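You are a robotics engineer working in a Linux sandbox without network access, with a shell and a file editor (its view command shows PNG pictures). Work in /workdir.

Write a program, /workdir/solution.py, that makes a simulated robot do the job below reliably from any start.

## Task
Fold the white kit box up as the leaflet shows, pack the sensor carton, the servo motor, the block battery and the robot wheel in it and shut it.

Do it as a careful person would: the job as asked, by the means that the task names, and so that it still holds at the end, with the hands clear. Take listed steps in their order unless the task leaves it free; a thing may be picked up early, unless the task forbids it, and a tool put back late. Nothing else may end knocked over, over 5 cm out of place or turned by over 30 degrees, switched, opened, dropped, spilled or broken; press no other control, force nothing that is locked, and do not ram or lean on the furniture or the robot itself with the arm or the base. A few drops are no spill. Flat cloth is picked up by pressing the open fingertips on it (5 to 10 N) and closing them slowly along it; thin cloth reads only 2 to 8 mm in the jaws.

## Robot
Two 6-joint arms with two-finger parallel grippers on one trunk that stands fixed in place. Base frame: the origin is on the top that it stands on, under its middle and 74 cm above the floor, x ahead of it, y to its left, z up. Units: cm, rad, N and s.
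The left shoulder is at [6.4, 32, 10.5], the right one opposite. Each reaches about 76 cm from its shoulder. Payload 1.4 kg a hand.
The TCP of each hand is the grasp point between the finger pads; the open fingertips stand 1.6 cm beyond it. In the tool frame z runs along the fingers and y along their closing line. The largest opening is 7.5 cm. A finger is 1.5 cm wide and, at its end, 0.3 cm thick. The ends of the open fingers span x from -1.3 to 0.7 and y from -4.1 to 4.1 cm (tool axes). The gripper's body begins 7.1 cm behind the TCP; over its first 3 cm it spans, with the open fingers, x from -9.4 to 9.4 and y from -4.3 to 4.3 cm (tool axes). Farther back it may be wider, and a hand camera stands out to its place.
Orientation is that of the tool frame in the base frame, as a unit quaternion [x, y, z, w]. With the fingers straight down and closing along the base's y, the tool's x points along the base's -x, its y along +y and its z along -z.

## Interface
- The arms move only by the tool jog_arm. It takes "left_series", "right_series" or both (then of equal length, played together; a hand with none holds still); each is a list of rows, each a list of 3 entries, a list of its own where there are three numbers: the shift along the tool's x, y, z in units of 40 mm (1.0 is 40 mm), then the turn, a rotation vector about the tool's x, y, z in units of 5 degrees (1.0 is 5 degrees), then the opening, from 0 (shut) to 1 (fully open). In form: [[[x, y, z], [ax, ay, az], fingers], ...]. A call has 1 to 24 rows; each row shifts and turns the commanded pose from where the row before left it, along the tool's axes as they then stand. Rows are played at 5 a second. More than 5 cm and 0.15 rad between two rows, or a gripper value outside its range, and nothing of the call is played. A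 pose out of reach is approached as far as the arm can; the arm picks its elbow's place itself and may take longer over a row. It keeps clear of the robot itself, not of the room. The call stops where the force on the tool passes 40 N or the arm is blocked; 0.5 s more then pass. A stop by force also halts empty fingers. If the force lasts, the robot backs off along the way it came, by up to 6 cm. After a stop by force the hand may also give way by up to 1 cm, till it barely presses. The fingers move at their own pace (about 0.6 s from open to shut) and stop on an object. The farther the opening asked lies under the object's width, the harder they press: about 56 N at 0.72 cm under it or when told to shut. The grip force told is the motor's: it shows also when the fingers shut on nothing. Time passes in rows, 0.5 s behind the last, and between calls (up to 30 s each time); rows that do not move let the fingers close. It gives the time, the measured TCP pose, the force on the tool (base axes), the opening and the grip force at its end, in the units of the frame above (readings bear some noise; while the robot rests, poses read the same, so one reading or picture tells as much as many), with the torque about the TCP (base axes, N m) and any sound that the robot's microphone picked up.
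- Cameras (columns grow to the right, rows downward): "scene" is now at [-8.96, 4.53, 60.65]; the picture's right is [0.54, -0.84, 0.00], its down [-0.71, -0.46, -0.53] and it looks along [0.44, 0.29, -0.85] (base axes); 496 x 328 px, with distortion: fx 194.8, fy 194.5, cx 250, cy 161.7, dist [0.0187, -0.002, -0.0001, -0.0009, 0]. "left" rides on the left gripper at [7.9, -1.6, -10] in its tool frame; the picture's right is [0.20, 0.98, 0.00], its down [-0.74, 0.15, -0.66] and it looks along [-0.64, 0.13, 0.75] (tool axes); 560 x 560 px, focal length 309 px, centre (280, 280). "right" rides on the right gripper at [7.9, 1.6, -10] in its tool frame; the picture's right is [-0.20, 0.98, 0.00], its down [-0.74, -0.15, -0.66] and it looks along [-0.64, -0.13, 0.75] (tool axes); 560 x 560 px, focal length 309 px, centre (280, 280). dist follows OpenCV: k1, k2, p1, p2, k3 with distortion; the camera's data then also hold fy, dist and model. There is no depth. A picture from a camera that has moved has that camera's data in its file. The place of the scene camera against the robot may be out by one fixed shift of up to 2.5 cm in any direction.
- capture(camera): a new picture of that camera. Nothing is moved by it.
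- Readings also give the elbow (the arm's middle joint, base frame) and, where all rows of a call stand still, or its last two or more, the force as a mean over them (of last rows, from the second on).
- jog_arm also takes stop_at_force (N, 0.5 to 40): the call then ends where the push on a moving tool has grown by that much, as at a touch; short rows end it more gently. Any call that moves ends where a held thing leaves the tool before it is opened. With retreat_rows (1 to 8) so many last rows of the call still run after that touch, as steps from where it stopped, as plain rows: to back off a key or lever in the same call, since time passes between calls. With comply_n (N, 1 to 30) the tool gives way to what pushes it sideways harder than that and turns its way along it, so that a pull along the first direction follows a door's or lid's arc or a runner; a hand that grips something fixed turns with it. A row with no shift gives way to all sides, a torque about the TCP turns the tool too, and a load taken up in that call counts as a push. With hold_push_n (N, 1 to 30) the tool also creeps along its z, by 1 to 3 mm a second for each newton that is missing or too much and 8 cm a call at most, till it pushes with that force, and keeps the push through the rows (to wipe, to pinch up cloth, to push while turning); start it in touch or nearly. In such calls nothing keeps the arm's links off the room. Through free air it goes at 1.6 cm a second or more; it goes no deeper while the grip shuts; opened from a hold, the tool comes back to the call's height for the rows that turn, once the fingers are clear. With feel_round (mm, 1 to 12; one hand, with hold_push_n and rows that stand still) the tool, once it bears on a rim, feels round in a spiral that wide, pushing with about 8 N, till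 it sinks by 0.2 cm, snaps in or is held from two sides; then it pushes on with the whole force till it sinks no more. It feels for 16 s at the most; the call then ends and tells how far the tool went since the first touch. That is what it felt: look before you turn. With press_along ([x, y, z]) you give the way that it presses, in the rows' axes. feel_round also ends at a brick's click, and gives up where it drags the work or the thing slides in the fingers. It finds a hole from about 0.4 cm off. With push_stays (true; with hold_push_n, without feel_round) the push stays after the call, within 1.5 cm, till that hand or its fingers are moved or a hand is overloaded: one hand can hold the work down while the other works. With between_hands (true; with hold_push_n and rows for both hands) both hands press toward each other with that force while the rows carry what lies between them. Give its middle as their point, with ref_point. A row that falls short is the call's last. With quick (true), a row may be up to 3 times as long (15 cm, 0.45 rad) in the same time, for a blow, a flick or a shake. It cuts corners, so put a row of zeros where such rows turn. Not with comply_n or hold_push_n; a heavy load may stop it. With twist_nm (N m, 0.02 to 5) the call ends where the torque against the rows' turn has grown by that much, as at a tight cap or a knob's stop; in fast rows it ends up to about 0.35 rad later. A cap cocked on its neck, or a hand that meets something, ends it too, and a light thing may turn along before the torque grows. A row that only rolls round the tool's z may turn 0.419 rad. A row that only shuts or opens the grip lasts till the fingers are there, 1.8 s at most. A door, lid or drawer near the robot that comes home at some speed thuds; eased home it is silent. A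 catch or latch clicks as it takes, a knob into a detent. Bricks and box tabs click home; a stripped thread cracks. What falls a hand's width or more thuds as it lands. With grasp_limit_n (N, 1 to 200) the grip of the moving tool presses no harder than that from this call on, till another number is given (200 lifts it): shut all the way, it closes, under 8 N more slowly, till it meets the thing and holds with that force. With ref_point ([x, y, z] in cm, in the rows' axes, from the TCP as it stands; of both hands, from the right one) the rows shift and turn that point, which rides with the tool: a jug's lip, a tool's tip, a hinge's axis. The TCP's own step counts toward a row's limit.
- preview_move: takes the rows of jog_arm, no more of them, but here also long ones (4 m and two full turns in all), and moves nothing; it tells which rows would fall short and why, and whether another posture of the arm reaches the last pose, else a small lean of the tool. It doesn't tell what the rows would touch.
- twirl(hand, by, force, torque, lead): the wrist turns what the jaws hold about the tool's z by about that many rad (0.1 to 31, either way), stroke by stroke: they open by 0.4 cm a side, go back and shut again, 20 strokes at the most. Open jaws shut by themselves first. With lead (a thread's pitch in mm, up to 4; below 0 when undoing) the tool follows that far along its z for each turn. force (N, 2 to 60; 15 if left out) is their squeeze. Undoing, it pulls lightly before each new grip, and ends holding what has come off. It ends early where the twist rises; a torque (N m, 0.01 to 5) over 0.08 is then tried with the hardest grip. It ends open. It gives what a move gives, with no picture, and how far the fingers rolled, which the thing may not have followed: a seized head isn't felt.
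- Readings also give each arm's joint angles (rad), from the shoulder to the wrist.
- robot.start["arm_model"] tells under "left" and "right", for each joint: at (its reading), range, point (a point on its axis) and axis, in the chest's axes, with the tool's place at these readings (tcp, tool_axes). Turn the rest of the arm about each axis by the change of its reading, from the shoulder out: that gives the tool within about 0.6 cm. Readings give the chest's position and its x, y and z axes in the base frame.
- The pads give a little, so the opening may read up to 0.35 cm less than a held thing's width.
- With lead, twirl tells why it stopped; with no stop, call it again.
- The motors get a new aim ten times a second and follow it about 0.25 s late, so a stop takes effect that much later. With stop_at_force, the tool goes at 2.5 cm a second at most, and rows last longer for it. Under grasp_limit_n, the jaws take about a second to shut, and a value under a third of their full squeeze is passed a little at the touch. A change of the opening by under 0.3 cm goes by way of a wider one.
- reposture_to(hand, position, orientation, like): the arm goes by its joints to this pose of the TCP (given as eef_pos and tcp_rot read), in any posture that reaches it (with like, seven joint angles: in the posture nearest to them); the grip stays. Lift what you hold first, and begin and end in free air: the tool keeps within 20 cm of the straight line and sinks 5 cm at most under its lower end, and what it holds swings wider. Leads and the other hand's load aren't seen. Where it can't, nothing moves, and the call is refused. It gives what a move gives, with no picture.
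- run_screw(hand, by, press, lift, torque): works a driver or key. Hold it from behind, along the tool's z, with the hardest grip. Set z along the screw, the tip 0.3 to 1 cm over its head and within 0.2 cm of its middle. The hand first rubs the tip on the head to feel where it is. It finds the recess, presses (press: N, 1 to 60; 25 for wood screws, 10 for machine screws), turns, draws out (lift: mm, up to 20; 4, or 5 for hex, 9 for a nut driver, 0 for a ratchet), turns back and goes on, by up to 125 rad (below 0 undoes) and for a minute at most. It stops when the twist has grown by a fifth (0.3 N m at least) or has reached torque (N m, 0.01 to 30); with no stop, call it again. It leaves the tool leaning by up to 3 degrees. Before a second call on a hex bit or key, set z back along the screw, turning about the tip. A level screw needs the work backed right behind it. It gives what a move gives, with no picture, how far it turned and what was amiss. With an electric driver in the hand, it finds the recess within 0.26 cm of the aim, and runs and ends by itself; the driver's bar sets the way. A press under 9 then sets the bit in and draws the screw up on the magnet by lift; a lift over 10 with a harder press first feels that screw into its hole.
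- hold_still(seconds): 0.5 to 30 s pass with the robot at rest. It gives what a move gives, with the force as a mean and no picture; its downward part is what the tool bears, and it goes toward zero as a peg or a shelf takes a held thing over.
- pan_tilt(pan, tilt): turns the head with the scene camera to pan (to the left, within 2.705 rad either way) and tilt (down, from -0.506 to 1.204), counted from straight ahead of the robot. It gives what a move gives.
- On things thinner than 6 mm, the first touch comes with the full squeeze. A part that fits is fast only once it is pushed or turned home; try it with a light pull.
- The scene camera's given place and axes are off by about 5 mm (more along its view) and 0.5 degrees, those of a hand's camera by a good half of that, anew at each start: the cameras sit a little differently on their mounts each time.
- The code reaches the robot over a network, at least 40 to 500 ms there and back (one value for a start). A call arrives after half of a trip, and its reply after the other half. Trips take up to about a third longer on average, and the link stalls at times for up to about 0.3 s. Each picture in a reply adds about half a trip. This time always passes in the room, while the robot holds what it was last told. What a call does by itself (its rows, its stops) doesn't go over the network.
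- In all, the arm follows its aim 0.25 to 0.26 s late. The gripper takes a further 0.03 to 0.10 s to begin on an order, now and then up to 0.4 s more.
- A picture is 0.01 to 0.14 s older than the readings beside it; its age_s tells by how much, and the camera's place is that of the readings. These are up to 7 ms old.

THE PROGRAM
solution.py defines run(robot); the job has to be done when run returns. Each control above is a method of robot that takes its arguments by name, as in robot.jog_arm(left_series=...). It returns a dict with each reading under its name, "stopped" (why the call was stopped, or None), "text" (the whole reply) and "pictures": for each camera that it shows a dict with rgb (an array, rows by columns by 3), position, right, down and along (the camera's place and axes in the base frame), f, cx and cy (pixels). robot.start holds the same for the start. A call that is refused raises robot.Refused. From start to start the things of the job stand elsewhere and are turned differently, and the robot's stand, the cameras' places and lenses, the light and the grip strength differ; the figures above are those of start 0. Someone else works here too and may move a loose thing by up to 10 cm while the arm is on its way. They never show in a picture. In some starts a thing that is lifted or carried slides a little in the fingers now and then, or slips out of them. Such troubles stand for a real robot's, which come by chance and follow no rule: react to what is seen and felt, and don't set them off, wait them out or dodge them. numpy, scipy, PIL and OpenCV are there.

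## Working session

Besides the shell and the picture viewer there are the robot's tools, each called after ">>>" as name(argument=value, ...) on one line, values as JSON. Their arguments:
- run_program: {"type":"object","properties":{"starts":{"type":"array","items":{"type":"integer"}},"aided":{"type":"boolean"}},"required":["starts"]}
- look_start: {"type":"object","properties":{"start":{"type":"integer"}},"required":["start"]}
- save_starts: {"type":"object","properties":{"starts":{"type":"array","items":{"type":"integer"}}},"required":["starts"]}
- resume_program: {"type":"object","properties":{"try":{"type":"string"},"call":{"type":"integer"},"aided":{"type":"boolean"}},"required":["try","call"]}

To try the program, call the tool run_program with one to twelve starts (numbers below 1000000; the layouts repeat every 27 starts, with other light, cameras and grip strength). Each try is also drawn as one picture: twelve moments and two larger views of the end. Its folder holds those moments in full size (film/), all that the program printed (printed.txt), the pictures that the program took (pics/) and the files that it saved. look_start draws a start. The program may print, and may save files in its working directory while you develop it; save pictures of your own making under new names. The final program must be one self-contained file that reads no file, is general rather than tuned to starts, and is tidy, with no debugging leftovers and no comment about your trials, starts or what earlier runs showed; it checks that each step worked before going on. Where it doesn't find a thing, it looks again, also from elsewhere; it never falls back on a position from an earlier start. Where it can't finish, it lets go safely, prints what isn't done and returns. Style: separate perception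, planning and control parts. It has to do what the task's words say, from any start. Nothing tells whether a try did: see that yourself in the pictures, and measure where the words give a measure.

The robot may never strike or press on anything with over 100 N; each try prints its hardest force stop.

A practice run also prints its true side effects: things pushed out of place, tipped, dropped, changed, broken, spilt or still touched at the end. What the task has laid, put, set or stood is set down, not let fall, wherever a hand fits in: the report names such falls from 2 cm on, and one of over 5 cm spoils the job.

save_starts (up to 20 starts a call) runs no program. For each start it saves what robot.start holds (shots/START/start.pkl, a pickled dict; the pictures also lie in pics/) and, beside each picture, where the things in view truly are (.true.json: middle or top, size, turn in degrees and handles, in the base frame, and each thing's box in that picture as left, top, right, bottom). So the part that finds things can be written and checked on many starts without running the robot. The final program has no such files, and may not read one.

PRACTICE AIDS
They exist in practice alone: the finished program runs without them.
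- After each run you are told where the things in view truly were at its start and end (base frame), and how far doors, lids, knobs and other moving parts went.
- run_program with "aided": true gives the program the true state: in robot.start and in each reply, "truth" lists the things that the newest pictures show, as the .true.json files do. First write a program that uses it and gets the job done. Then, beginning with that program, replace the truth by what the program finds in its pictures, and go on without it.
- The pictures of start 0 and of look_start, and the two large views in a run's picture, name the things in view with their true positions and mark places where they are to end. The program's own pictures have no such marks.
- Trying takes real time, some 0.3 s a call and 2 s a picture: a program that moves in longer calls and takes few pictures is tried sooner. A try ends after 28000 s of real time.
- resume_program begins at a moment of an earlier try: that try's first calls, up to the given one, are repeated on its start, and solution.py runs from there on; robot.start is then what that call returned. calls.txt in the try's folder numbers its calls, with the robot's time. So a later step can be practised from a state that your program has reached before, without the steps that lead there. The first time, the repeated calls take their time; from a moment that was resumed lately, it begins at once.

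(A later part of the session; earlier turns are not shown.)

```bash
cd /workdir; cat src/c_plan.py src/c_zplanner.py
```

```text
# ======================================================================================================
# Planning
# ======================================================================================================

class Stop:
    """One stop of a hand's path: a point of the tool, its place, the tool's axes and the opening.

    With a force, the arm is aimed so far beyond the place that the point presses with that force.
    """

    def __init__(self, place, axes, opening, point=None, force=(0, 0, 0)):
        self.place, self.axes, self.opening = np.array(place, float), axes, opening
        self.point = fingertip(0, 0) if point is None else point
        self.force = np.array(force, float)

    @property
    def tcp(self):
        return self.place - self.axes @ self.point

    def but(self, **changes):
        return Stop(**{**vars(self), **changes})

    def shifted(self, by):
        return self.but(place=self.place + by)

    def backed(self, by):
        return self.but(place=self.place - by * self.axes[:, 2], force=np.zeros(3))

    def seen_from(self, origin, heading):
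        return self.but(place=origin + heading @ self.place, axes=heading @ self.axes, force=heading @ self.force)


def between(a, b, step=1.0, twist=0.1):
    """Stops along the straight way from a to b, without a."""
    start, w = a.tcp + a.axes @ b.point, to_rotvec(b.axes @ a.axes.T)
    n = int(np.ceil(max(np.linalg.norm(b.place - start) / step, np.linalg.norm(w) / twist,
                        abs(b.opening - a.opening) / 2.5, np.linalg.norm(b.force - a.force) / 5, 1)))
    return [Stop(start + t * (b.place - start), from_rotvec(t * w) @ a.axes, a.opening + t * (b.opening - a.opening),
                 b.point, a.force + t * (b.force - a.force)) for t in np.arange(1, n + 1) / n]


def through(stops, step=1.0, twist=0.1):
    return [stop for a, b in zip(stops, stops[1:]) for stop in between(a, b, step, twist)]


# Balls that fill a finger (from its inner face), the hand and its camera: x, y, z, radius.
FINGER_BALLS = np.array([(0.1, 0.1, 1.1, 0.5), (0, 0.2, -0.7, 0.6), (-1.8, 0.2, -0.8, 0.6),
                         (-0.2, 0.5, -2.8, 0.9), (-2.4, 0.5, -2.8, 0.9), (-4.6, 0.5, -3.1, 0.9)] +
                        [(x, 1.3, -5.7, 1.5) for x in (-8.1, -5.6, -3.1, -0.6)])
HAND_BALLS = np.array([(x, y, -8.4, 2.0) for x in (-7.5, -4.4, -1.2) for y in (-2.8, 2.8)] +
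                      [(-4.4, 0, -11.6, 3.8), (-4.4, 0, -16.6, 3.8), (0.5, 0, -12, 2), (4.2, 0.8, -12, 1.8), (8.3, 1.6, -10.7, 2.4)])
TIP_BALLS, BLADE_BALLS = 6, 12
MAST_RADIUS = 4.2


def arm_balls(hand, q, opening):
    """Centres and radii of balls that fill an arm; the fingertips come first."""
    points, axes, p, R = arm_chain(hand, q)
    fingers = np.repeat(FINGER_BALLS, 2, 0)
    balls = np.vstack([fingers, HAND_BALLS * [1, -SIDE[hand], 1, 1]])
    local = np.broadcast_to(balls[:, :3], (*np.shape(opening), len(balls), 3)).copy()
    local[..., :len(fingers), 1] = (fingers[:, 1] + np.asarray(opening)[..., None] / 2) * np.resize([1, -1], len(fingers))
    links = [points[4] + 7.2 * SIDE[hand] * axes[4], (points[3] + points[4]) / 2]
    links += [points[3] + t * (points[2] - points[3]) for t in np.linspace(0, 1, 6)]
    links += [points[2] + t * (points[1] - points[2]) for t in np.linspace(0.2, 1, 5)]
    centres = np.concatenate([p[..., None, :] + local @ np.swapaxes(R, -1, -2), np.stack(links, -2)], -2)
    return centres, np.r_[balls[:, 3], 3.8, 4.4, 4.4, [3.8] * 10]


class Solid:
    """A convex body, given by its faces."""

    def __init__(self, corners):
        self.faces = np.unique(ConvexHull(corners).equations.round(4), axis=0)

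    def distance(self, points):
        return functools.reduce(np.maximum, (points @ face[:3] + face[3] for face in self.faces))


def raised_panels(states):
    """The panels that stand off the table in any of these states of the box, each with its placement."""
    found = {}
    for angles in states:
        for name, (R, t) in fold(angles).items():
            corners = PANELS[name].outline @ R[:, :2].T + t
            if corners[:, 2].max() > 0.35:
                found[name, corners.round(1).tobytes()] = PANELS[name], R, t, corners.min(0), corners.max(0)
    return list(found.values())


def card_clearance(centres, radii, panels, enough=3.0):
    """The least room between these panels and each set of balls in the box frame."""
    points, sizes = centres.reshape(-1, 3), np.broadcast_to(radii, centres.shape[:-1]).ravel()
    gaps = np.full(len(points), enough)
    low = np.flatnonzero(points[:, 2] - sizes < max([high[2] for *_, high in panels], default=0) + enough)
    points, sizes = points[low], sizes[low]
    for panel, R, t, lowest, highest in panels:
        near = np.flatnonzero(np.maximum(lowest - points, points - highest).max(1) < sizes + enough)
        local = (points[near] - t) @ R
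        beside = (local[:, :2] @ panel.normals.T - (panel.outline * panel.normals).sum(1)).max(1, initial=0)
        gaps[low[near]] = np.minimum(gaps[low[near]], np.hypot(beside, local[:, 2] - CARD / 2) - CARD / 2 - sizes[near])
    return gaps.reshape(centres.shape[:-1]).min(-1, initial=enough)


def body_clearance(hand, centres, radii):
    """Room toward the mast, the arm's own upper arm and its foot."""
    own = len(radii) - 11
    hand_balls, upper_arm = (centres[..., :own, :], radii[:own]), (centres[..., -4:, :], np.array([4, 4.5, 5.5, 7]))
    foot = np.hypot(np.linalg.norm(centres[..., :own, :2] - shoulder(hand)[:2], axis=-1), np.maximum(centres[..., :own, 2] - 8, 0))
    return np.min([(np.linalg.norm(centres[..., :2], axis=-1) - MAST_RADIUS - radii).min(-1),
                   mutual_clearance(hand_balls, upper_arm), (foot - radii[:own] - 6).min(-1)], 0)


def mutual_clearance(a, b):
    squares = (a[0] ** 2).sum(-1)[..., :, None] + (b[0] ** 2).sum(-1)[..., None, :] - 2 * a[0] @ np.swapaxes(b[0], -1, -2)
    return (np.sqrt(np.maximum(squares, 0)) - a[1][:, None] - b[1]).min((-1, -2))


class Room:
    """What the arms have to keep clear of."""

    def __init__(self, estimate):
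        self.estimate, self.solids, self.walls, self.table_edges = estimate, {}, [], []

    def table_margin(self, points):
        return np.min([points[..., :2] @ edge[:2] + edge[2] for edge in self.table_edges] + [0 * points[..., 0] + 50], 0)

    def card_room(self, points):
        """Room for card at these points toward the things that stand about, and toward the robot's feet."""
        things = [points[..., :2] @ wall[:2] + wall[2] for wall in self.walls] + [solid.distance(points) for solid in self.solids.values()]
        feet = [np.linalg.norm(points[..., :2] - foot[:2], axis=-1) - 5 for foot in (0 * X, shoulder('left'), shoulder('right'))]
        return np.min(things + [0 * points[..., 0] + 50], 0), np.min(feet, 0)

    def fixed_clearance(self, centres, radii):
        """Room toward the table, the walls and the things that stand about."""
        gaps = [centres[..., 2] - CARD] + [centres[..., :2] @ wall[:2] + wall[2] for wall in self.walls]
        return (np.min(gaps + [solid.distance(centres) for solid in self.solids.values()], 0) - radii).min(-1)

    def box_clearance(self, centres, radii, panels):
        return card_clearance((centres - self.estimate.origin) @ self.estimate.heading, radii, panels)

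    def clearance(self, hand, q, opening, other, panels):
        balls = arm_balls(hand, q, opening)
        return np.min([self.fixed_clearance(*balls), body_clearance(hand, *balls) + 1, self.box_clearance(*balls, panels),
                       mutual_clearance(balls, other) - 0.5], 0)

    def route(self, hand, start, goal, opening, other, margin=2.0):
        """Joint angles by way of which an arm gets from start to goal through free air, or None."""
        rng, scale = np.random.default_rng(0), np.array([30, 30, 25, 20, 17, 10])
        clearance = functools.partial(self.clearance, hand, opening=opening, other=other, panels=raised_panels([self.estimate.angles]))
        ends = clearance(np.array([start, goal]))

        def free(a, b):
            q = np.linspace(a, b, int(np.linalg.norm((b - a) * scale) / 1.5) + 2)
            needed = np.minimum(margin, np.min([gap - 0.3 + 0.1 * np.linalg.norm((q - end) * scale, axis=1)
                                                for gap, end in zip(ends, (start, goal))], 0))
            return (clearance(q) >= needed).all()

        if free(start, goal):
            return [goal]
        for count, spread in ((120, 0.3), (400, 0.6)):
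            q = start + rng.uniform(-0.1, 1.1, (count, 1)) * (goal - start) + rng.normal(0, spread, (count, 6)) - [0, 0.15, 0.15, 0, 0, 0]
            lifted = [inverse(hand, p + way * d, R)[0] for p, R in (forward(hand, start), forward(hand, goal))
                      for way in (Z, -R[:, 2]) for d in (3, 7)]
            q = np.clip(np.vstack([lifted, q]), JOINT_MIN + 0.06, JOINT_MAX - 0.06)
            q = np.vstack([start, goal, q[clearance(q) > margin]])
            lengths = np.linalg.norm((q[:, None] - q) * scale, axis=-1) + 3
            checked = set()
            for _ in range(250):
                cost, before = dijkstra(lengths ** 1.1, indices=0, return_predecessors=True)
                if np.isinf(cost[1]):
                    break
                path = [1]
                while path[-1]:
                    path.append(before[path[-1]])
                for a, b in zip(path, path[1:]):
                    if (a, b) not in checked and not free(q[a], q[b]):
                        lengths[a, b] = lengths[b, a] = 0
                        break
                    checked.add((a, b))
                else:
                    return [q[i] for i in path[-2::-1]]
        return None


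class Planner:
    """Chooses the hand and the way to do a fold, and where the other hand holds the box down meanwhile."""

    ENOUGH, LEAST = 1.5, 0.3
    HOLD_SPOTS = {'bottom': itertools.product((-4, 0, 4), (-5, 0, 5)),
                  'front wall': itertools.product((9,), (-4, 0, 4)),
                  'back wall': itertools.product((-9,), (-4, 0, 4)),
                  'lid': itertools.product((-13.5, -17.5, -21), (-4.5, 0, 4.5))}
    HOLD_SPOTS = {name: np.array([(u, v, CARD) for u, v in spots]) for name, spots in HOLD_SPOTS.items()}
    HOLD_LEANS = [0 * X] + [size * level(way) for size in (15, 30, 42) for way in range(0, 360, 30)]

    def __init__(self, estimate, room):
        self.estimate, self.room = estimate, room
        self.hold_axes = np.array([hanging(level(yaw), lean) for lean in self.HOLD_LEANS for yaw in range(0, 360, 45)])

    def reach(self, hand, tcp, axes, force):
        """For tool poses in the box frame: the joints' angles, their aims under the load, and their margin."""
        heading = self.estimate.heading
        q, margin = inverse(hand, self.estimate.origin + tcp @ heading.T, heading @ axes)
        points, joint_axes, p, _ = arm_chain(hand, q)
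        torques = np.stack([(np.cross(a, p - c) * (force @ heading.T)).sum(-1) for c, a in zip(points, joint_axes)], -1)
        aim = q + torques / 100 / JOINT_STIFFNESS
        return np.stack([q, aim]), 10 * np.minimum(margin, np.minimum(aim - JOINT_MIN, JOINT_MAX - aim).min(-1))

    def space(self, hand, q, opening, panels, skip):
        """The room that the arm has at these angles and aims, and the balls that it then fills."""
        centres, radii = arm_balls(hand, q, opening)
        return np.min([self.room.fixed_clearance(centres[0, :, BLADE_BALLS:], radii[BLADE_BALLS:]),
                       body_clearance(hand, centres, radii).min(0),
                       self.room.box_clearance(centres[0, :, skip:], radii[skip:], panels)], 0), centres, radii

    def ways(self, paths, still, hands=HANDS):
        """The ways in which a hand can follow one of these paths, best first: worth, hand, option, balls."""
        stops, ends = [stop for *_, path in paths for stop in path], np.cumsum([len(path) for *_, path in paths])
        tcp, axes, opening, force = (np.array([getattr(stop, key) for stop in stops]) for key in ('tcp', 'axes', 'opening', 'force'))
        panels, found = raised_panels([still]), []
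        for hand in hands:
            q, margin = self.reach(hand, tcp, axes, force)
            for (cost, option, _), a, b in zip(paths, np.r_[0, ends], ends):
                if margin[a:b].min() > self.LEAST:
                    gaps, centres, radii = self.space(hand, q[:, a:b], opening[a:b], panels, BLADE_BALLS)
                    safety = min(margin[a:b].min(), gaps.min(), self.ENOUGH)
                    if safety > self.LEAST:
                        found.append((safety - cost, hand, option, (np.vstack(centres[:, ::2]), radii)))
        return sorted(found, key=lambda way: -way[0])

    def holds(self, hand, task):
        """All ways for a hand to press on these flat panels, best first: worth, places, axes and balls."""
        spots = np.vstack([self.HOLD_SPOTS[name] for name in task.hold_on])
        spots = spots[self.room.table_margin(self.estimate.origin + spots @ self.estimate.heading.T) > 2.5]
        places, axes = np.repeat(spots, len(self.hold_axes), 0), np.tile(self.hold_axes, (len(spots), 1, 1))
        q, margin = self.reach(hand, places - axes @ fingertip(0, 0), axes, -task.hold_force * Z)
        ok = margin > self.LEAST
        places, axes = places[ok], axes[ok]
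        gaps, centres, radii = self.space(hand, q[:, ok], 0.0, raised_panels(task.states), 0)
        safety = np.min([margin[ok], gaps, centres[0, :, TIP_BALLS:BLADE_BALLS, 2].min(1) - 0.7], 0)
        worth = np.minimum(safety, self.ENOUGH) - 0.8 * (1 + axes[:, 2, 2]) - 0.03 * np.linalg.norm(places - task.near, axis=1)
        order = [i for i in np.argsort(-worth) if safety[i] > self.LEAST]
        return worth[order], places[order], axes[order], (np.concatenate(centres[:, order, BLADE_BALLS:-4], 1), np.tile(radii[BLADE_BALLS:-4], 2))

    def with_holder(self, ways, task):
        """The best of these ways together with a place for the other hand."""
        best, holds = (-np.inf, None), {}
        for worth, hand, option, (centres, radii) in ways:
            if OTHER[hand] not in holds:
                holds[OTHER[hand]] = self.holds(OTHER[hand], task)
            value, places, axes, (held, sizes) = holds[OTHER[hand]]
            swept = centres[:, BLADE_BALLS:-4].reshape(-1, 3), np.tile(radii[BLADE_BALLS:-4], len(centres))
            hopeful = np.flatnonzero(worth + value > best[0] + 0.05)
            thick, heavy = swept[1] > 3, sizes > 3
            coarse = mutual_clearance((held[hopeful][:, heavy], sizes[heavy]), (swept[0][thick][::3], swept[1][thick][::3]))
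            for chunk in np.array_split(hopeful[coarse > 1.3], max(1, (coarse > 1.3).sum() // 30)):
                if not len(chunk) or worth + value[chunk[0]] < best[0] + 0.05:
                    break
                gap = mutual_clearance((held[chunk], sizes), swept) - 1.3
                total = np.where(gap > 0, worth + value[chunk] + np.minimum(gap / 1.5 - self.ENOUGH, 0), -np.inf)
                i = chunk[total.argmax()]
                if total.max() > best[0]:
                    best = total.max(), (hand, option, Stop(places[i], axes[i], 0.0, force=-task.hold_force * Z))
        return best

    def choose(self, task, hands=HANDS):
        """The worth of the best way to do a task, and that way: hand, option and the other hand's hold."""
        if any(self.room.table_margin(self.estimate.origin + self.estimate.heading @ point) < 1.5 for point in task.backed):
            return -np.inf, None
        ways = self.ways(task.paths, task.still, hands)
        if task.hold_on:
            return self.with_holder(ways, task)
        return (ways[0][0], (*ways[0][1:3], None)) if ways else (-np.inf, None)

    def worth_at(self, pose, tasks):
        """How well each of these tasks goes with the box at this pose, up to the first that does not go."""
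        estimate = copy.copy(self.estimate)
        estimate.x = np.r_[estimate.x[:36], pose]
        planner, worths = copy.copy(self), []
        planner.estimate, planner.room = estimate, copy.copy(self.room)
        planner.room.estimate = estimate
        for task in tasks:
            worth = planner.choose(task)[0] - self.ENOUGH * bool(task.hold_on)
            if worth < task.least_worth:
                break
            worths.append(worth)
        return worths


class Moves:
    """The poses on the table to which the box can be slid from where it is, and the ways there."""

    AXES = np.arange(12, 39, 2), np.arange(-34, 35, 2), np.radians(np.arange(0, 360, 10))
    SWEET_SPOT = np.array([26, 0])

    def __init__(self, estimate, room):
        self.room, self.now, self.poses = room, estimate.x[36:].copy(), np.stack(np.meshgrid(*self.AXES, indexing='ij'), -1).reshape(-1, 3)
        placed = fold(estimate.angles)
        rim = np.vstack([np.linspace(panel.outline, np.roll(panel.outline, 1, 0), 4)[1:].reshape(-1, 2) @ placed[name][0][:, :2].T + placed[name][1]
                         for name, panel in PANELS.items()])
        rim = rim[np.unique((rim / [2, 2, 6]).round(), axis=0, return_index=True)[1]]
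        things, feet = (gaps.min(-1) for gaps in room.card_room(self.placed(rim)))
        self.footing = room.table_margin(self.placed(PANELS['bottom'].outline @ np.eye(2, 3))).min(-1)
        self.free = (things > 2) & (feet > 0.5) & (self.footing > 1)
        toll = 1 + 15 * np.maximum(2 - things, 0) + 2 * np.maximum(1.5 - feet, 0) + 2 * np.maximum(-1 - self.footing, 0)
        toll += np.maximum(np.hypot(self.poses[:, 0] - 24, self.poses[:, 1] / 2.2) - 9, 0) / 2
        index = np.arange(len(self.poses)).reshape([len(axis) for axis in self.AXES])
        links = []
        for step in itertools.product((-1, 0, 1), repeat=3):
            a, b = index.ravel(), np.roll(index, step, (0, 1, 2)).ravel()
            length = self.apart(self.poses[a], self.poses[b])
            links.append(np.c_[length * (toll[a] + toll[b]) / 2, a, b][length < 5])
        cost, a, b = np.vstack(links).T
        self.cost, self.before = dijkstra(coo_matrix((cost, (a.astype(int), b.astype(int)))), return_predecessors=True,
                                          indices=self.apart(self.poses, self.now).argmin())

    @staticmethod
    def apart(a, b):
        return np.hypot(np.linalg.norm((a - b)[..., :2], axis=-1), 24 * np.sin((a - b)[..., 2] / 2))

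    def placed(self, points):
        return points @ np.swapaxes(turn(Z, self.poses[:, 2]), 1, 2) + (self.poses * [1, 1, 0])[:, None]

    def promising(self, tasks):
        """Well spread poses, those first that bring the work between the arms at the least effort."""
        work = self.placed(np.mean([task.near for task in tasks], 0)[None])[:, 0, :2]
        facing = turn(Z, self.poses[:, 2]) @ np.mean([task.facing for task in tasks], 0)
        cost = np.linalg.norm((work - self.SWEET_SPOT) / [4, 8], axis=1) - 2 * facing[:, 0] + self.cost / 60
        backed = [point for task in tasks for point in task.backed]
        cost[~self.free | (self.room.table_margin(self.placed(np.array([0 * X] + backed))).min(1) < 2.5)] = np.inf
        while np.isfinite(cost.min()):
            best = cost.argmin()
            yield best
            distance = self.apart(self.poses, self.poses[best])
            cost += np.where(distance < 3, np.inf, 1.5 * np.exp(-(distance / 7) ** 2))

    def way_to(self, goal):
        """The poses on the way to a goal, in the box's present frame."""
        nodes = [goal]
        while self.before[nodes[-1]] >= 0:
            nodes.append(self.before[nodes[-1]])
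        way = np.vstack([self.now, self.poses[nodes[-2::-1] or [goal]]]) - self.now
        way[:, 2] = np.unwrap(way[:, 2])
        way[1:-1] = (way[:-2] + way[1:-1] + way[2:]) / 3
        return way[1:] @ turn(Z, self.now[2])
```

```bash
cd /workdir; cat src/c_shapes.py
```

```text
# ------------------------------------------------------------------------------------------------------
# The hands' paths for each fold, in the box frame. A path is a list of legs, each a list of stops: the
# first leg leads from a hover to just short of the card, the last one away from it.
# ------------------------------------------------------------------------------------------------------

CREASE = 0.1  # N cm that a crease resists with for each degree of bending


def level(degrees):
    return np.array([np.cos(np.radians(degrees)), np.sin(np.radians(degrees)), 0])


def hanging(blades, lean=(0, 0, 0)):
    """Tool axes with the fingers down and their blades toward `blades`; the wrist then leans by `lean` degrees."""
    return from_rotvec(np.radians(skew(Z) @ lean)) @ frame(-Z, skew(Z) @ blades)


def leans(along, across, out):
    """Leans of the wrist along the direction `out` and across it."""
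    return [a * out + b * np.cross(Z, out) for a in along for b in across]


def flank(axes, direction, opening, finger):
    """The line along a finger, or along both shut fingers, that leads in this direction.

    Gives its end at the tip, in the tool frame, and its slope toward the tip, in the box frame.
    """
    points = []
    for z, back, thick in FINGER_SECTIONS[:2]:
        half = np.array([(FINGER_FRONT - back) / 2, thick / (1 + abs(finger)), 0])
        rim = half * (direction @ axes)
        middle = np.array([FINGER_FRONT - half[0], finger * (opening + thick) / 2, z])
        points.append(middle + half * rim / np.hypot(np.linalg.norm(rim), 0.1 * half[0]))
    slope = points[0] - points[1]
    return points[0], axes @ slope / slope[2]


def push_on(name, angles, rim, inward, bite, axes, force=0.0, gap=0.0, opening=0.0, finger=0):
    """A finger on the outside of a panel, `bite` past the place `rim` on its edge (as the blank lies flat)."""
    R, t = placement(name, angles)
    outside = -R[:, 2]
    point, slope = flank(axes, -outside, opening, finger)
    off_face = max(slope @ outside, 0)
    away = unit(outside - slope * off_face / (slope @ slope))
    depth = slope if off_face > 0 else R @ inward + R @ np.cross(inward, Z) * (slope @ R @ np.cross(inward, Z))
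    place = R @ [*rim, 0] + t + bite * depth + gap * away
    place[2] = max(place[2], 0.1)
    return Stop(place, axes, opening, point, -force * away)


def tip_on(name, angles, spot, axes, force=0.0, gap=0.0, opening=0.0, finger=0):
    """A fingertip on the outside of a panel, at this spot (as the blank lies flat)."""
    R, t = placement(name, angles)
    return Stop(R @ [*spot, -gap] + t, axes, opening, flank(axes, R[:, 2], opening, finger)[0], force * R[:, 2])


def pinch_on(name, angles, spot, axes, opening=0.0):
    """The fingertips on both faces of a panel, at this spot (as the blank lies flat)."""
    R, t = placement(name, angles)
    return Stop(R @ [*spot, CARD / 2] + t, axes, opening)


def from_above(stop, height):
    return stop.but(place=stop.place * [1, 1, 0] + max(height, stop.place[2] + 1.5) * Z, force=np.zeros(3))


class Task:
    """One piece of folding: the options for the working hand, each with a cost, and the path of each."""

    hold_on, hold_force, options, backed, least_worth = (), 14, (), (), -0.8

    def __init__(self, angles):
        self.angles = self.still = dict(angles)
        self.states, self.near, self.facing = [self.angles], np.zeros(3), np.zeros(3)

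    def legs(self, *option):
        raise NotImplementedError

    def paths(self):
        return [(cost, option, [stop for leg in self.legs(*option) for stop in leg[:-1:3] + leg[-1:]]) for cost, option in self.options]


# Panels with a free edge: a place on the crease, the way out from it, and how far the edge lies.
LEAVES = {'inner wall': ((11.7, 0), X, 4.7), 'flap': ((-23.63, 0), -X, 3.85)}
LEAVES.update({('side', s): ((0, 8.15 * s), s * Y, 4.69) for s in (1, -1)})
LEAVES.update({('wing', s): ((-18.9, 7.72 * s), s * Y, 3.82) for s in (1, -1)})


class EdgeLift(Task):
    """One finger pins the card short of a crease while the other lifts the edge beyond it by friction."""

    options = [(abs(sway) / 30, (finger, sway)) for finger in (1, -1) for sway in (0, -10, 10, -20, 20)]

    def __init__(self, angles, name, end=35):
        super().__init__(angles)
        crease, self.out, self.length = LEAVES[name]
        self.inset, self.start, self.end = 2.25, angles[name], end
        self.anchor = self.near = np.array([*crease, CARD]) - self.inset * self.out
        self.backed = [self.anchor + (self.inset + self.length + 1) * self.out]

    def edge(self, angle):
        a = np.radians(angle)
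        return np.array([self.inset + self.length * np.cos(a), self.length * np.sin(a)]) + CARD / 2 * np.array([np.sin(a), -1 - np.cos(a)])

    def legs(self, finger, sway):
        def stop(tilt, opening, press=0.0, share=0.0, asked=None):
            axes = turn(self.out, np.radians(sway)) @ frame(self.out * np.sin(tilt) - Z * np.cos(tilt), self.out * finger)
            between_tips = finger * opening * share * Y
            return Stop(self.anchor + axes @ between_tips, axes, opening if asked is None else asked,
                        fingertip(-finger, opening) + between_tips, -press * Z)

        flat = np.arctan2(-CARD, self.edge(self.start)[0])
        bite = self.edge(self.start) @ [-np.sin(flat), np.cos(flat)]
        edges = [self.edge(angle) for angle in np.linspace(self.start, self.end, 6)]
        tilts = [np.arctan2(e[1], e[0]) - np.arcsin(bite / np.linalg.norm(e)) for e in edges]
        spans = [e @ [np.cos(tilt), np.sin(tilt)] for e, tilt in zip(edges, tilts)]
        wide, tight = min(spans[0] + 0.55, FULL_OPENING), spans[-1] - 1.2
        ready, seated, free = stop(flat, wide), flat - 0.012, stop(tilts[-1], min(spans[0] + 1, FULL_OPENING))
        return [[ready.shifted(6 * Z), ready.shifted(0.6 * Z)],
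                through([ready.shifted(0.6 * Z), ready, stop(seated, wide, 20, 0.25)]),
                [stop(seated, wide - 1, 20, 0.25, asked) for asked in (wide - 0.9, tight)],
                [stop(tilt, span, 20, 0, tight) for tilt, span in zip(tilts[1:], spans[1:])],
                [stop(tilts[-1], spans[-1] + more, press) for more, press in ((0.4, 18), (0.7, 14), (0.9, 9), (0.9, 4))] +
                [free.shifted(0.3 * Z), free.shifted(4 * Z)]]


class Overbend(Task):
    """Takes a panel that is off the table far past upright, so that it springs back to about upright."""

    def __init__(self, angles, name, end, hold_on):
        super().__init__(angles)
        self.name, self.end, self.hold_on = name, end, hold_on
        crease, self.out, self.length = LEAVES[name]
        self.near, self.rim = np.array([*crease, 0]), crease + self.length * self.out[:2]
        self.states = [{**angles, name: angle} for angle in np.linspace(angles[name], end, 5)]
        self.options = [(abs(out - 25) / 40 + abs(across) / 80 + (blades % 180 > 0) / 10, (blades, out, across))
                        for blades in range(0, 181, 45) for out in (5, 15, 28) for across in (-30, -15, 0, 15, 30)]

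    def legs(self, blades, out, across):
        beside = np.cross(self.out, Z)
        axes = hanging(turn(Z, np.radians(blades)) @ beside, out * self.out + across * beside)

        def at(angle, **how):
            return push_on(self.name, {**self.angles, self.name: angle}, self.rim, -self.out, 1.2, axes, **how)

        start, lever = self.angles[self.name], self.length - 1.2
        arc = [at(a, force=2 + CREASE * a / lever) for a in np.linspace(start, self.end, int((self.end - start) / 9) + 2)]
        back = [at(a, force=2 * CREASE * (a - 85) / lever) for a in np.linspace(self.end, 85, 6)[1:]]
        ready, clear = at(start, gap=0.9), at(70, gap=0.8)
        return [[from_above(ready, 7), ready], arc, back + [clear, from_above(clear, 7)]]


class EarFold(Task):
    """A fingertip sweeps an ear round. It pushes low and leans off the card, so that the side hardly tilts."""

    def __init__(self, angles, name, end=170):
        super().__init__(angles)
        self.name, self.end, self.mirror = name, end, np.array([1 if name[0] == 'front ear' else -1, name[1], 0])
        self.states = [{**angles, name: angle} for angle in np.linspace(angles[name], end, 6)]
        self.hold_on, self.near = ('bottom', 'back wall' if self.mirror[0] > 0 else 'front wall'), 3 * self.mirror
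        self.facing = self.mirror * X
        self.options = [(np.linalg.norm(lean) / 50 + abs(blades) / 200, (blades, lean))
                        for blades in (0, 15, -15) for lean in leans((-10, 5, 20), (-15, 0, 15), X)]

    def legs(self, blades, lean):
        def at(angle, **how):
            angles, toward, leaning = {**self.angles, self.name: angle}, level(blades) * self.mirror, lean * self.mirror
            outside = -placement(self.name, angles)[0][:, 2]
            overhang = np.degrees(np.arctan(flank(hanging(toward, leaning), -outside, 0, 0)[1] @ outside))
            leaning = leaning + max(0, overhang + np.interp(angle, (50, 90, 140), (6, -6, 2))) * unit(outside * [1, 1, 0])
            return tip_on(self.name, angles, (10.8, 8.85) * self.mirror[:2], hanging(toward, leaning), **how)

        start, rest = self.angles[self.name], max(self.end / 2, self.angles[self.name])
        arc = [at(a, force=CREASE * a / 6) for a in np.linspace(start, self.end, int((self.end - start) / 9) + 2)]
        ready, clear = at(start, gap=1.0), at(rest - 10, gap=0.6)
        return [[from_above(ready, 7), ready], arc, [at(a) for a in np.linspace(self.end - 10, rest, 7)] + [clear, from_above(clear, 7)]]


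class FrontRoll(Task):
    """Rolls front wall, wall top and inner wall up over the ears; the second finger comes to back the front wall."""

    hold_on = ('bottom',)
    ROLL = np.array([(0, 0), (30, 15), (60, 32), (82, 46), (90, 55), (90, 88)])
    options = [(abs(v) / 8 + abs(across) / 60 + abs(out - 25) / 30, (blades, v, out, across))
               for blades in (1, -1) for v in (-2, 0, 2) for out in (15, 25) for across in (-30, -15, 0, 15, 30)]

    def __init__(self, angles):
        super().__init__(angles)
        self.start = sum(angles[name] for name in ('front wall', 'wall top', 'inner wall'))
        self.states, self.near = [self.rolled(total) for total in np.linspace(self.start, 266, 8)], np.array([-4, 0, 0])

    def rolled(self, total):
        wall, rest = (np.interp(total, self.ROLL @ [1, 2], column) for column in self.ROLL.T)
        return {**self.angles, 'front wall': wall, 'wall top': rest, 'inner wall': rest}

    def legs(self, blades, v, out, across):
        def at(total, angles, **how):
            lean = np.interp(total, (205, 266), (out, 1))
            axes = hanging(blades * Y, lean * X + across * Y)
            finger = -int(np.sign(axes[0, 1]))
            inner = push_on('inner wall', angles, (16.4, v), -X, 1.3, axes, finger=finger).place[0]
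            backing = (HALF_LENGTH + CARD - inner) / np.cos(np.radians(lean))
            opening = np.interp(total, (95, 140, 185), (0, 6, 0)) + np.interp(total, (140, 185), (0, backing))
            return push_on('inner wall', angles, (16.4, v), -X, 1.3, axes, opening=opening, finger=finger, **how)

        ready = at(self.start, self.angles, gap=0.9)
        totals = np.r_[np.arange(self.start, 190, 7), np.linspace(192, 266, 10)]
        arc = [at(total, self.rolled(total), force=np.interp(total, (0, 180, 230), (1.5, 2.5, 0))) for total in totals]
        shut = Stop([HALF_LENGTH - 0.36, arc[-1].place[1], arc[-1].place[2]], arc[-1].axes, 0.0)
        free = shut.but(opening=3.0)
        return [[from_above(ready, 7), ready], arc, [shut, shut], [free, free, from_above(free, 7)]]


class LidLift(Task):
    """Takes the standing flap or a wing between the fingers and lifts the lid by it, so that it stays off the table."""

    hold_on = ('bottom',)
    SPOTS = {'flap': (-25, 0), ('wing', 1): (-19.5, 9.1), ('wing', -1): (-19.5, -9.1)}
    options = [(abs(lean + 15 * (name != 'flap')) / 50 + 0.2 * (name != 'flap'), (name, blades, lean))
               for name in SPOTS for blades in (1, -1) for lean in (-30, -15, 0, 15, 30)]

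    def __init__(self, angles):
        super().__init__(angles)
        self.states = [{**angles, 'back wall': angles['back wall'] + 0.6 * more, 'lid': angles['lid'] + 0.4 * more} for more in range(0, 33, 4)]

    def legs(self, name, blades, lean):
        along = Y if name == 'flap' else X
        stops = [pinch_on(name, {**angles, name: 90}, self.SPOTS[name], placement('lid', angles)[0] @ hanging(blades * along, lean * along))
                 for angles in self.states]
        ready, free = stops[0].but(opening=3.5), stops[-1].but(opening=2.0)
        return [[ready.backed(6), ready], stops[:1] * 2, stops, [stops[5], stops[4].but(opening=2.0), stops[3].but(opening=3.0), free.backed(4)]]


class LidSwing(Task):
    """A fingertip under the lid's far edge swings back wall and lid up and over."""

    SWING = np.array([(0, 0), (30, 20), (62, 33), (90, 42), (90, 90)])
    options = [(abs(v) / 10 + abs(across) / 60 + abs(out - 25) / 40 + (blades % 180 > 0) / 5, (blades, v, out, across))
               for blades in range(0, 181, 45) for v in (-4, 0, 4) for out in (10, 28) for across in (-35, -18, 0, 18, 35)]

    def __init__(self, angles, end, hold_on):
        super().__init__(angles)
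        self.start, self.end, self.hold_on, self.near = angles['back wall'] + angles['lid'], end, hold_on, np.array([4, 0, 0])
        self.states = [self.swung(total) for total in np.linspace(self.start, end, 8)]

    def swung(self, total):
        wall = np.interp(total, self.SWING.sum(1), self.SWING[:, 0])
        wall += (self.angles['back wall'] - np.interp(self.start, self.SWING.sum(1), self.SWING[:, 0])) * max(0, 1 - (total - self.start) / 50)
        return {**self.angles, 'back wall': wall, 'lid': total - wall}

    def legs(self, blades, v, out, across):
        axes = hanging(turn(Z, np.radians(blades)) @ Y, -out * X + across * Y)

        def at(total, **how):
            return push_on('lid', self.swung(total), (-23.63, v), X, np.interp(total, (65, 110), (1.8, 5)), axes, **how)

        arc = [at(total, force=1) for total in np.linspace(self.start, self.end, int((self.end - self.start) / 5) + 2)]
        rest = max(0.45 * self.end, self.start)
        ready, clear = at(self.start, gap=1.2), at(rest, gap=1.5)
        return [[from_above(ready, 7), ready], arc, [at(total) for total in np.linspace(self.end, rest, 10)[1:]] + [clear, from_above(clear, 0)]]


class Slide(Task):
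    """Takes a wall between the fingers and slides the box through these poses, given in its own present frame."""

    def __init__(self, angles, poses):
        super().__init__(angles)
        self.poses, self.still = poses, {}
        walls = [name for name in (('side', 1), ('side', -1), 'front wall') if angles[name] > 60]
        self.options = [(abs(lean) / 40 + 0.2 * (name != 'front wall'), (name, blades, lean))
                        for name in walls for blades in (1, -1) for lean in (-30, -15, 0, 15, 30)]

    def legs(self, name, blades, lean):
        along, middle = (Y, (HALF_LENGTH - 0.35) * X) if name == 'front wall' else (X, name[1] * (HALF_WIDTH + 0.1) * Y)
        grip = Stop(middle + 2.4 * Z - blades * along, hanging(blades * along, lean * along), 0.0)
        way = [grip.seen_from(np.array([u, v, 0.2]), turn(Z, yaw)) for u, v, yaw in self.poses]
        ready, down = grip.but(opening=4.0), way[-1].shifted(-0.2 * Z)
        free = down.but(opening=3.5)
        return [[from_above(ready, 7), ready], [grip, grip], through([grip] + way, 1.5, 0.08) + [down], [free, free, from_above(free, 7)]]
```

```bash
cd /workdir; cat src/d_control.py src/e_job.py
```

```text
# ======================================================================================================
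# Control
# ======================================================================================================

class Blocked(Exception):
    pass


class Arms:
    """Drives both arms to true poses, making up for the give and the friction of their joints."""

    def __init__(self, robot, estimate):
        self.robot, self.estimate, self.reading, self.sounds = robot, estimate, robot.start, []
        self.aim = {hand: self.joints(hand) for hand in HANDS}
        self.goal = dict(self.aim)
        self.lead = {hand: np.zeros(6) for hand in HANDS}
        self.opening = {hand: min(self.width(hand), FULL_OPENING) for hand in HANDS}
        self.grip_limit = {hand: 200 for hand in HANDS}

    def read_pose(self, hand):
        return np.array(self.reading[hand + '_eef_pos']), Rotation.from_quat(self.reading[hand + '_tcp_rot']).as_matrix()

    def joints(self, hand):
        return inverse(hand, *self.read_pose(hand))[0]

    def width(self, hand):
        return float(self.reading[hand + '_gripper_width'])

    def pose(self, hand):
        return self.estimate.true_pose(hand, self.joints(hand))

    def push(self, hand, at):
        """The force that the hand exerts at a place, give or take the joints' friction."""
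        J = jacobian(hand, self.joints(hand), at)[:3] / 100
        weights = 1 / (JOINT_LAG * JOINT_STIFFNESS)
        torques = (self.aim[hand] - self.joints(hand)) * JOINT_STIFFNESS
        return np.linalg.lstsq(J.T * weights[:, None], torques * weights, rcond=None)[0]

    def aims_for(self, hand, stops):
        aims = []
        for stop in stops:
            q = self.estimate.joints_for(hand, stop.tcp, stop.axes)
            self.lead[hand] = np.clip(self.lead[hand] + 3 * (q - self.goal[hand]), -JOINT_LAG, JOINT_LAG)
            self.goal[hand] = q
            load = jacobian(hand, q, stop.place)[:3].T @ stop.force / 100
            aims.append((q + self.lead[hand] + load / JOINT_STIFFNESS, stop.opening))
        return aims

    def follow(self, paths, grip_limit=None):
        """Plays a path of stops, five a second, for one hand or for both together."""
        self.play({hand: self.aims_for(hand, stops) for hand, stops in paths.items()}, grip_limit)

    def travel(self, hand, waypoints, opening):
        """Goes through free air by way of these joint angles."""
        self.lead[hand] = np.clip(3 * (waypoints[-1] - ([self.goal[hand]] + waypoints)[-2]), -JOINT_LAG, JOINT_LAG)
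        self.goal[hand] = waypoints[-1]
        self.play({hand: [(q, opening) for q in waypoints[:-1] + [waypoints[-1] + self.lead[hand]]]})

    def settle(self, hand, tolerance=0.12):
        """Works off what the joints' friction has left between the hand and its last stop."""
        for _ in range(3):
            error = self.goal[hand] - self.joints(hand)
            each = jacobian(hand, self.goal[hand], forward(hand, self.goal[hand])[0])[:3] * error
            if np.linalg.norm(each.sum(1)) < tolerance:
                return
            pulling = self.aim[hand] - self.joints(hand)
            lead = np.where(pulling * error > 0, np.clip(pulling, -1.5 * JOINT_LAG, 1.5 * JOINT_LAG), 0)
            lead = np.sign(error) * np.maximum(abs(lead), JOINT_LAG)
            self.lead[hand] = np.where(np.linalg.norm(each, axis=0) > tolerance / 3, lead, self.aim[hand] - self.goal[hand])
            self.play({hand: [(self.goal[hand] + self.lead[hand], self.opening[hand])]})

    def rows_for(self, hand, aims):
        poses = [forward(hand, q) for q in [self.aim[hand]] + [q for q, _ in aims]]
        return [[((b - a) @ R / 4).tolist(), (to_rotvec(R.T @ S) / np.radians(5)).tolist(), float(np.clip(opening / FULL_OPENING, 0, 1))]
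                for (a, R), (b, S), (_, opening) in zip(poses, poses[1:], aims)]

    def play(self, aims, grip_limit=None):
        count = max(map(len, aims.values()))
        last, fine = dict(self.aim), {hand: [] for hand in aims}
        for i in range(count):
            step = {hand: path[min(i, len(path) - 1)] for hand, path in aims.items()}
            n = max(rows_needed(hand, last[hand], q) for hand, (q, _) in step.items())
            for hand, (q, opening) in step.items():
                fine[hand] += [(last[hand] + (q - last[hand]) * (k + 1) / n, opening) for k in range(n)]
                last[hand] = q
        for i in range(0, max(map(len, fine.values())), 24):
            part = {hand: path[i:i + 24] for hand, path in fine.items()}
            options = {hand + '_series': self.rows_for(hand, path) for hand, path in part.items()}
            if grip_limit is not None:
                options['grasp_limit_n'] = grip_limit
            self.reading = self.robot.jog_arm(**options)
            self.sounds += [str(value) for key, value in self.reading.items() if 'sound' in key]
            trouble = None
            for hand, path in part.items():
                self.aim[hand], self.opening[hand] = path[-1]
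                short = [key for key in self.reading if key.startswith(hand) and 'out of reach' in key]
                if self.reading['stopped'] or short:
                    self.aim[hand] = self.goal[hand] = self.joints(hand)
                    trouble = self.reading['stopped'] or short[0]
            if trouble:
                raise Blocked(trouble)

    def wait(self, seconds):
        self.reading = self.robot.hold_still(seconds=seconds)


def rows_needed(hand, a, b):
    for n in itertools.count(1):
        p, R = forward(hand, np.linspace(a, b, n + 1))
        cosines = (np.einsum('nij,nij->n', R[1:], R[:-1]) - 1) / 2
        if np.linalg.norm(np.diff(p, axis=0), axis=1).max() < 4.5 and cosines.min() > np.cos(0.145):
            return n


# ======================================================================================================
# The job
# ======================================================================================================

class Failed(Exception):
    pass


CAMERA_PLACE = {hand: np.array([7.9, -1.6 * s, -10]) for hand, s in SIDE.items()}
CAMERA_AXES = {hand: Rotation.from_matrix(np.array([[0.2 * s, 0.98, 0], [-0.74, 0.15 * s, -0.66], [-0.64, 0.13 * s, 0.75]]).T).as_matrix()
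               for hand, s in SIDE.items()}
PARKED = np.array([-0.1, -0.1, 1.6, 1.2, 1.57, 0])


class Job:
    def __init__(self, robot):
        self.robot, self.estimate = robot, Estimate()
        self.arms, self.room = Arms(robot, self.estimate), Room(self.estimate)
        self.planner = Planner(self.estimate, self.room)
        self.holding = {}

    @property
    def angles(self):
        return self.estimate.angles

    def note(self, tag, hand=None):
        pass

    # --- looking ---

    def balls(self, hand):
        return arm_balls(hand, self.arms.joints(hand), self.arms.width(hand))

    def look(self, hand):
        view, q = View(self.robot.capture(camera=hand)['pictures'][hand]), self.arms.joints(hand)
        self.estimate.correct(view, hand, q)
        hide_own_hand(view, *self.arms.pose(hand), self.arms.width(hand))
        view.hide_balls(*self.balls(OTHER[hand]))
        self.view = view
        return self.estimate.fit_box(view, hand, q)

    # --- moving ---

    def on_box(self, stops):
        return [stop.seen_from(self.estimate.origin, self.estimate.heading) for stop in stops]

    def here(self, hand):
        p, R = self.estimate.true_pose(hand, self.arms.goal[hand])
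        heading = self.estimate.heading
        return Stop((p - self.estimate.origin) @ heading, heading.T @ R, self.arms.opening[hand], np.zeros(3))

    def follow(self, hand, stops, grip_limit=None):
        self.arms.follow({hand: self.on_box(stops)}, grip_limit)

    def glide(self, hand, stops, step=1.5):
        self.follow(hand, through([self.here(hand)] + stops, step))

    def go_to(self, hand, q, opening):
        self.let_go(hand)
        for _ in range(2):
            way = self.room.route(hand, self.arms.goal[hand], q, max(opening, self.arms.width(hand)), self.balls(OTHER[hand]))
            if way is not None:
                return self.arms.travel(hand, way, opening)
            if OTHER[hand] in self.holding or q is PARKED:
                break
            self.park(OTHER[hand])
        raise Blocked(f'no free way for the {hand} arm')

    def fly(self, hand, stop):
        stop, = self.on_box([stop])
        self.go_to(hand, self.estimate.joints_for(hand, stop.tcp, stop.axes), stop.opening)

    def park(self, hand):
        if np.abs(PARKED - self.arms.goal[hand]).max() > 0.01:
            self.go_to(hand, PARKED, self.arms.opening[hand])

    def hold(self, hand, stop):
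        now = self.holding.get(hand)
        if now is None or not np.allclose(now.tcp, stop.tcp) or not np.allclose(now.axes, stop.axes):
            self.let_go(OTHER[hand])
            self.park(OTHER[hand])
            self.fly(hand, from_above(stop, 6))
            self.glide(hand, [stop.but(force=np.zeros(3)).shifted(0.7 * Z), stop.but(force=np.zeros(3)), stop])
            self.holding[hand] = stop

    def let_go(self, hand):
        stop = self.holding.pop(hand, None)
        if stop is not None:
            self.follow(hand, through([stop, stop.but(force=np.zeros(3)), from_above(stop, 6)], 2))

    def begin(self, task):
        """Picks a hand and an option for a task, sets the other hand, and brings the first one to the card."""
        worth, choice = self.planner.choose(task)
        if choice is None:
            raise Failed('the hands do not reach it')
        hand, option, hold = choice
        self.choice = worth, hand, option
        if hold is None:
            self.let_go(hand)
            self.park(OTHER[hand])
        else:
            self.hold(OTHER[hand], hold)
        approach, *legs = task.legs(*option)
        self.fly(hand, approach[0])
        self.look(hand)
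        self.glide(hand, approach)
        self.arms.settle(hand)
        self.note('ready', hand)
        return hand, legs

    def end(self, hand, leave, expected):
        self.follow(hand, leave, 200)
        self.estimate.box_may_have_moved(0.3, 0.01)
        for name, (angle, spread) in expected.items():
            self.estimate.expect(name, angle, spread)
        self.look(hand)
        self.note('left', hand)

    def slide(self, way):
        """Slides the box along a way, or along as much of it as one grip allows."""
        for count in np.unique(np.linspace(len(way), 1, 7).astype(int))[::-1]:
            task = Slide(self.angles, way[:count])
            if self.planner.choose(task)[0] > -0.3:
                break
        hand, (grip, carry, leave) = self.begin(task)
        self.follow(hand, grip, 40)
        self.note('gripped', hand)
        self.follow(hand, carry)
        self.follow(hand, leave, 200)
        self.estimate.x[36:] += self.estimate.heading @ task.poses[-1]
        self.estimate.box_may_have_moved(0.6, 0.04)
        self.look(hand)
        self.note('slid', hand)

    def make_room(self, tasks):
        """Slides the box to where the first of these tasks, and as many as can be of the next ones, can be done."""
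        if self.planner.worth_at(self.estimate.x[36:], tasks[:1]):
            return
        moves, best = Moves(self.estimate, self.room), (0, None)
        for tried, node in enumerate(itertools.islice(moves.promising(tasks), 60)):
            worths = self.planner.worth_at(moves.poses[node], tasks)
            merit = len(worths) + min(worths, default=0) / 2
            best = max(best, (merit, node), key=lambda pair: pair[0])
            if best[0] > len(tasks) + 0.25 - tried / 15 and best[1] is not None:
                break
        goal = best[1]
        self.note('goal %s %.1f %d' % (goal and moves.poses[goal] * [1, 1, 57.3], best[0], tried))
        if goal is None:
            raise Failed('there is no place on the table where the hands reach it')
        for _ in range(6):
            self.slide(moves.way_to(goal))
            moves = Moves(self.estimate, self.room)
            if moves.apart(moves.now, moves.poses[goal]) < 1.5:
                return

    # --- folding ---

    def lift_edge(self, name):
        hand, (down, touch, lift, leave) = self.begin(EdgeLift(self.angles, name))
        self.follow(hand, down)
        self.follow(hand, touch, 18)
        self.follow(hand, lift, 12)
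        self.note('lifted', hand)
        self.end(hand, leave, {name: (12, 8)})

    def overbend(self, name, end, hold_on, seconds):
        hand, (arc, leave) = self.begin(Overbend(self.angles, name, end, hold_on))
        self.follow(hand, arc)
        self.note('bent', hand)
        if seconds:
            self.arms.wait(seconds)
            self.note('held', hand)
        self.end(hand, leave, {name: (0.58 * end, 12)})

    def fold_ear(self, name, end=170):
        hand, (arc, leave) = self.begin(EarFold(self.angles, name, end))
        self.follow(hand, arc)
        self.note('bent', hand)
        self.end(hand, leave, {name: (0.52 * end, 12), ('side', name[1]): (self.angles['side', name[1]], 6)})

    def roll_front(self):
        hand, (arc, shut, leave) = self.begin(FrontRoll(self.angles))
        self.follow(hand, arc)
        self.note('bent', hand)
        self.follow(hand, shut, 25)
        self.note('shut', hand)
        self.end(hand, leave, {name: (90, 3) for name in ('front wall', 'wall top', 'inner wall')})

    def lift_lid(self):
        hand, (grip, lift, leave) = self.begin(LidLift(self.angles))
        self.follow(hand, grip, 15)
        self.follow(hand, lift)
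        self.note('bent', hand)
        self.end(hand, leave, {'back wall': (7, 5), 'lid': (4, 5)})

    def raise_back(self):
        hand, (arc, leave) = self.begin(LidSwing(self.angles, 120, ('bottom',)))
        self.follow(hand, arc)
        self.note('bent', hand)
        self.end(hand, leave, {'back wall': (42, 10), 'lid': (20, 10)})
```

```bash
cd /workdir; ls start0/pics shots/0 shots/0/pics pics runs; cat shots/0/pics/*scene*.true.json | head -150
```

```text
pics:

runs:
003_start11
004_start20
005_start20
006_start20
007_start20
008_start20
009_start20
010_start20
011_start20
012_start12
012_start20
012_start6
013_start12
013_start20
013_start6
014_start12
015_start6
016_start6
017_start6
018_start6
019_start6
020_start6
021_start6
022_start6
023_start6

shots/0:
pics
start.pkl

shots/0/pics:
000_left.json
000_left.png
000_left.true.json
000_right.json
000_right.png
000_right.true.json
000_scene.json
000_scene.png
000_scene.true.json

start0/pics:
000_left.json
000_left.png
000_right.json
000_right.png
000_scene.json
000_scene.png
{"time_s": 0.0, "things": [{"name": "white kit box", "centre": [24.1, 19.1, 0.2], "size": [16.3, 13.3, 0.3], "yaw": 101.0, "tilt": 0, "foot_top_z": [0.0, 0.3], "box": [235, 144, 290, 187]}, {"name": "sensor carton", "centre": [23.0, 60.2, 1.3], "size": [5.4, 3.6, 1.8], "yaw": 58.0, "tilt": 0, "foot_top_z": [0.4, 2.2]}, {"name": "white kit box inside", "top": [23.9, 19.1, 0.3], "size": [13.6, 9.6], "yaw": 101.0}, {"name": "servo motor", "centre": [30.1, 55.0, 1.4], "size": [5.4, 4.1, 2.0], "yaw": 49.0, "tilt": 0, "foot_top_z": [0.4, 2.4], "box": [192, 107, 204, 119]}, {"name": "block battery", "centre": [24.9, 47.9, 1.3], "size": [4.6, 2.6, 1.7], "yaw": 60.0, "tilt": 0, "foot_top_z": [0.4, 2.1], "box": [198, 122, 209, 134]}, {"name":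 "robot wheel", "centre": [18.0, 52.9, 1.3], "size": [4.8, 4.8, 1.8], "yaw": 54.0, "tilt": 0, "foot_top_z": [0.4, 2.2]}, {"name": "kit tray", "centre": [23.9, 54.0, 0.6], "size": [20.0, 19.0, 1.2], "yaw": 54.0, "tilt": 0, "foot_top_z": [0.0, 1.2], "box": [168, 102, 219, 150]}, {"name": "white kit box right back ear", "centre": [13.2, 27.6, 0.2], "handles": [[11.3, 26.8, 0.2]], "moves": "turns", "axis": [-0.2, 0.98, 0.0], "pivot": [15.8, 28.2, 0.2], "now": 0.0, "shut_open": [90.0, 0.0], "box": [220, 167, 235, 184]}, {"name": "white kit box right side", "centre": [22.0, 29.4, 0.2], "moves": "turns", "axis": [0.98, 0.2, 0.0], "pivot": [22.4, 27.1, 0.2], "now": -0.0, "shut_open": [90.0, 0.0], "box": [224, 141, 248, 171]}, {"name": "white kit box right front ear", "centre": [31.0, 31.3, 0.2], "handles": [[33.4, 31.3, 0.2]], "moves": "turns", "axis": [0.2, -0.98, 0.0], "pivot": [28.2, 30.8, 0.2], "now": -0.0, "shut_open": [90.0, 0.0], "box": [239, 131, 253, 144]}, {"name": "white kit box right lid wing", "centre": [4.7, 24.9, 0.2], "handles": [[3.4, 26.0, 0.2]], "moves": "turns", "axis": [0.98, 0.2, 0.0], "pivot": [5.4, 23.2, 0.2], "now": 0.0, "shut_open": [90.0, 0.0], "box": [208, 184, 230, 215]}, {"name": "kit box leaflet", "centre": [-21.9, 35.2, 13.3], "size": [42.0, 19.3, 26.5], "yaw": 84.0, "tilt": 0, "foot_top_z": [0.0, 26.5], "box": [-13, 186, 208, 333]}, {"name": "white kit box left front ear", "centre": [35.2, 10.7, 0.2], "handles": [[37.3, 12.1, 0.2]], "moves": "turns", "axis": [0.2, -0.98, 0.0], "pivot": [32.4, 10.0, 0.2], "now": -0.0, "shut_open": [90.0, 0.0], "box": [291, 145, 304, 161]}, {"name": "white kit box left side", "centre": [26.2, 8.8, 0.2], "moves": "turns", "axis": [-0.98, -0.2, 0.0], "pivot": [25.7, 11.1, 0.2], "now": -0.0, "shut_open": [90.0, 0.0],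 "box": [280, 157, 302, 191]}, {"name": "white kit box left back ear", "centre": [17.4, 7.1, 0.2], "handles": [[15.2, 7.6, 0.2]], "moves": "turns", "axis": [-0.2, 0.98, 0.0], "pivot": [20.0, 7.5, 0.2], "now": 0.0, "shut_open": [90.0, 0.0], "box": [276, 186, 292, 204]}]}
```

View /workdir/start0/pics/000_scene.png

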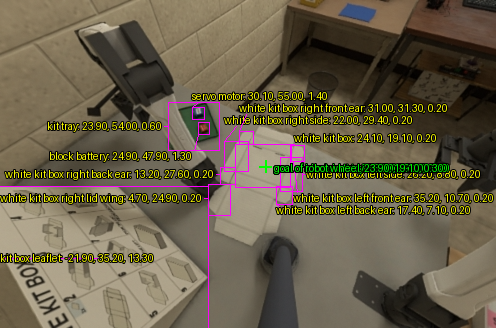

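```bash
cd /workdir; cat > exp/p5.py <<'E'
SIM=dict(box=(25.6,-11.7,101),angles={'right side':70,'left side':84})
def ears(d,names):
    for i,n in enumerate(names):
        A=dict(d.angles); T=[]
        for m in names[i:]: T.append(EarFold(A,m)); A[m]=90
        d.make_room(T); d.fold_ear(n); d.mark(SHORT[n])
def main(d):
    d.overbend(('side',1),145,('bottom',),15); d.mark('sides')
    ears(d,[('front ear',-1),('front ear',1)]); ears(d,[('back ear',-1),('back ear',1)])
    d.make_room([EdgeLift(d.angles,'inner wall'),FrontRoll({**d.angles,'inner wall':11})])
    d.lift_edge('inner wall'); d.mark('IW'); d.STEP=3; d.SHOW=('step','shut'); d.VIEW=(90,5,(6,0,5),30); d.roll_front(); d.mark('front')
E
time python3 mim/go.py exp/p5.py 2>&1 | cut -c1-200 | tail -70
```

```text
Traceback (most recent call last):
numpy._core._exceptions._UFuncNoLoopError: ufunc 'multiply' did not contain a loop with signature matching types (dtype('<U21'), dtype('float64')) -> None
--- {} None
ready   t10 [2.7 l 0 28 0] hold [0. 0.] lean 15 S+=70 S-=84
bent    t13 [-0.2  5.3  3.2] F[ -1.  -8. -12.] w-0.12 S+=135 fe+=-8 be+=-6
held    t14 [-0.2  5.3  3.2] F[ -1.  -8. -12.] w-0.12 
left    t16 [-0.5 10.2  7.5] F[-0.  1.  1.] w-0.12 S+=81 fe+=-4 be+=-3
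ready   t30 [2.5 r -15 [5. 0.]] hold [0. 0.] lean 42 
bent    t35 [ 3.  -6.8  1.2] F[-1. -4. -3.] w-0.12 S-=78 fe-=164
left    t38 [ 9.  -3.9  7.2] F[-0. -0.  1.] w-0.12 S-=84 fe-=85
ready   t53 [2.1 l -15 [ 5. 15.]] hold [0. 0.] lean 42  HITS {('left rail', 'right cam'): 7.3}
bent    t58 [3.9 6.2 1.3] F[-3.  4. -2.] w-0.12 S+=73 fe+=149
left    t60 [9.  4.  7.6] F[-0.  0.  1.] w-0.12 S+=81 fe+=73
goal [ 24.    -2.   220.02] 2.4 1 t60 
real	0m32.622s
user	0m28.184s
sys	0m0.521s
```

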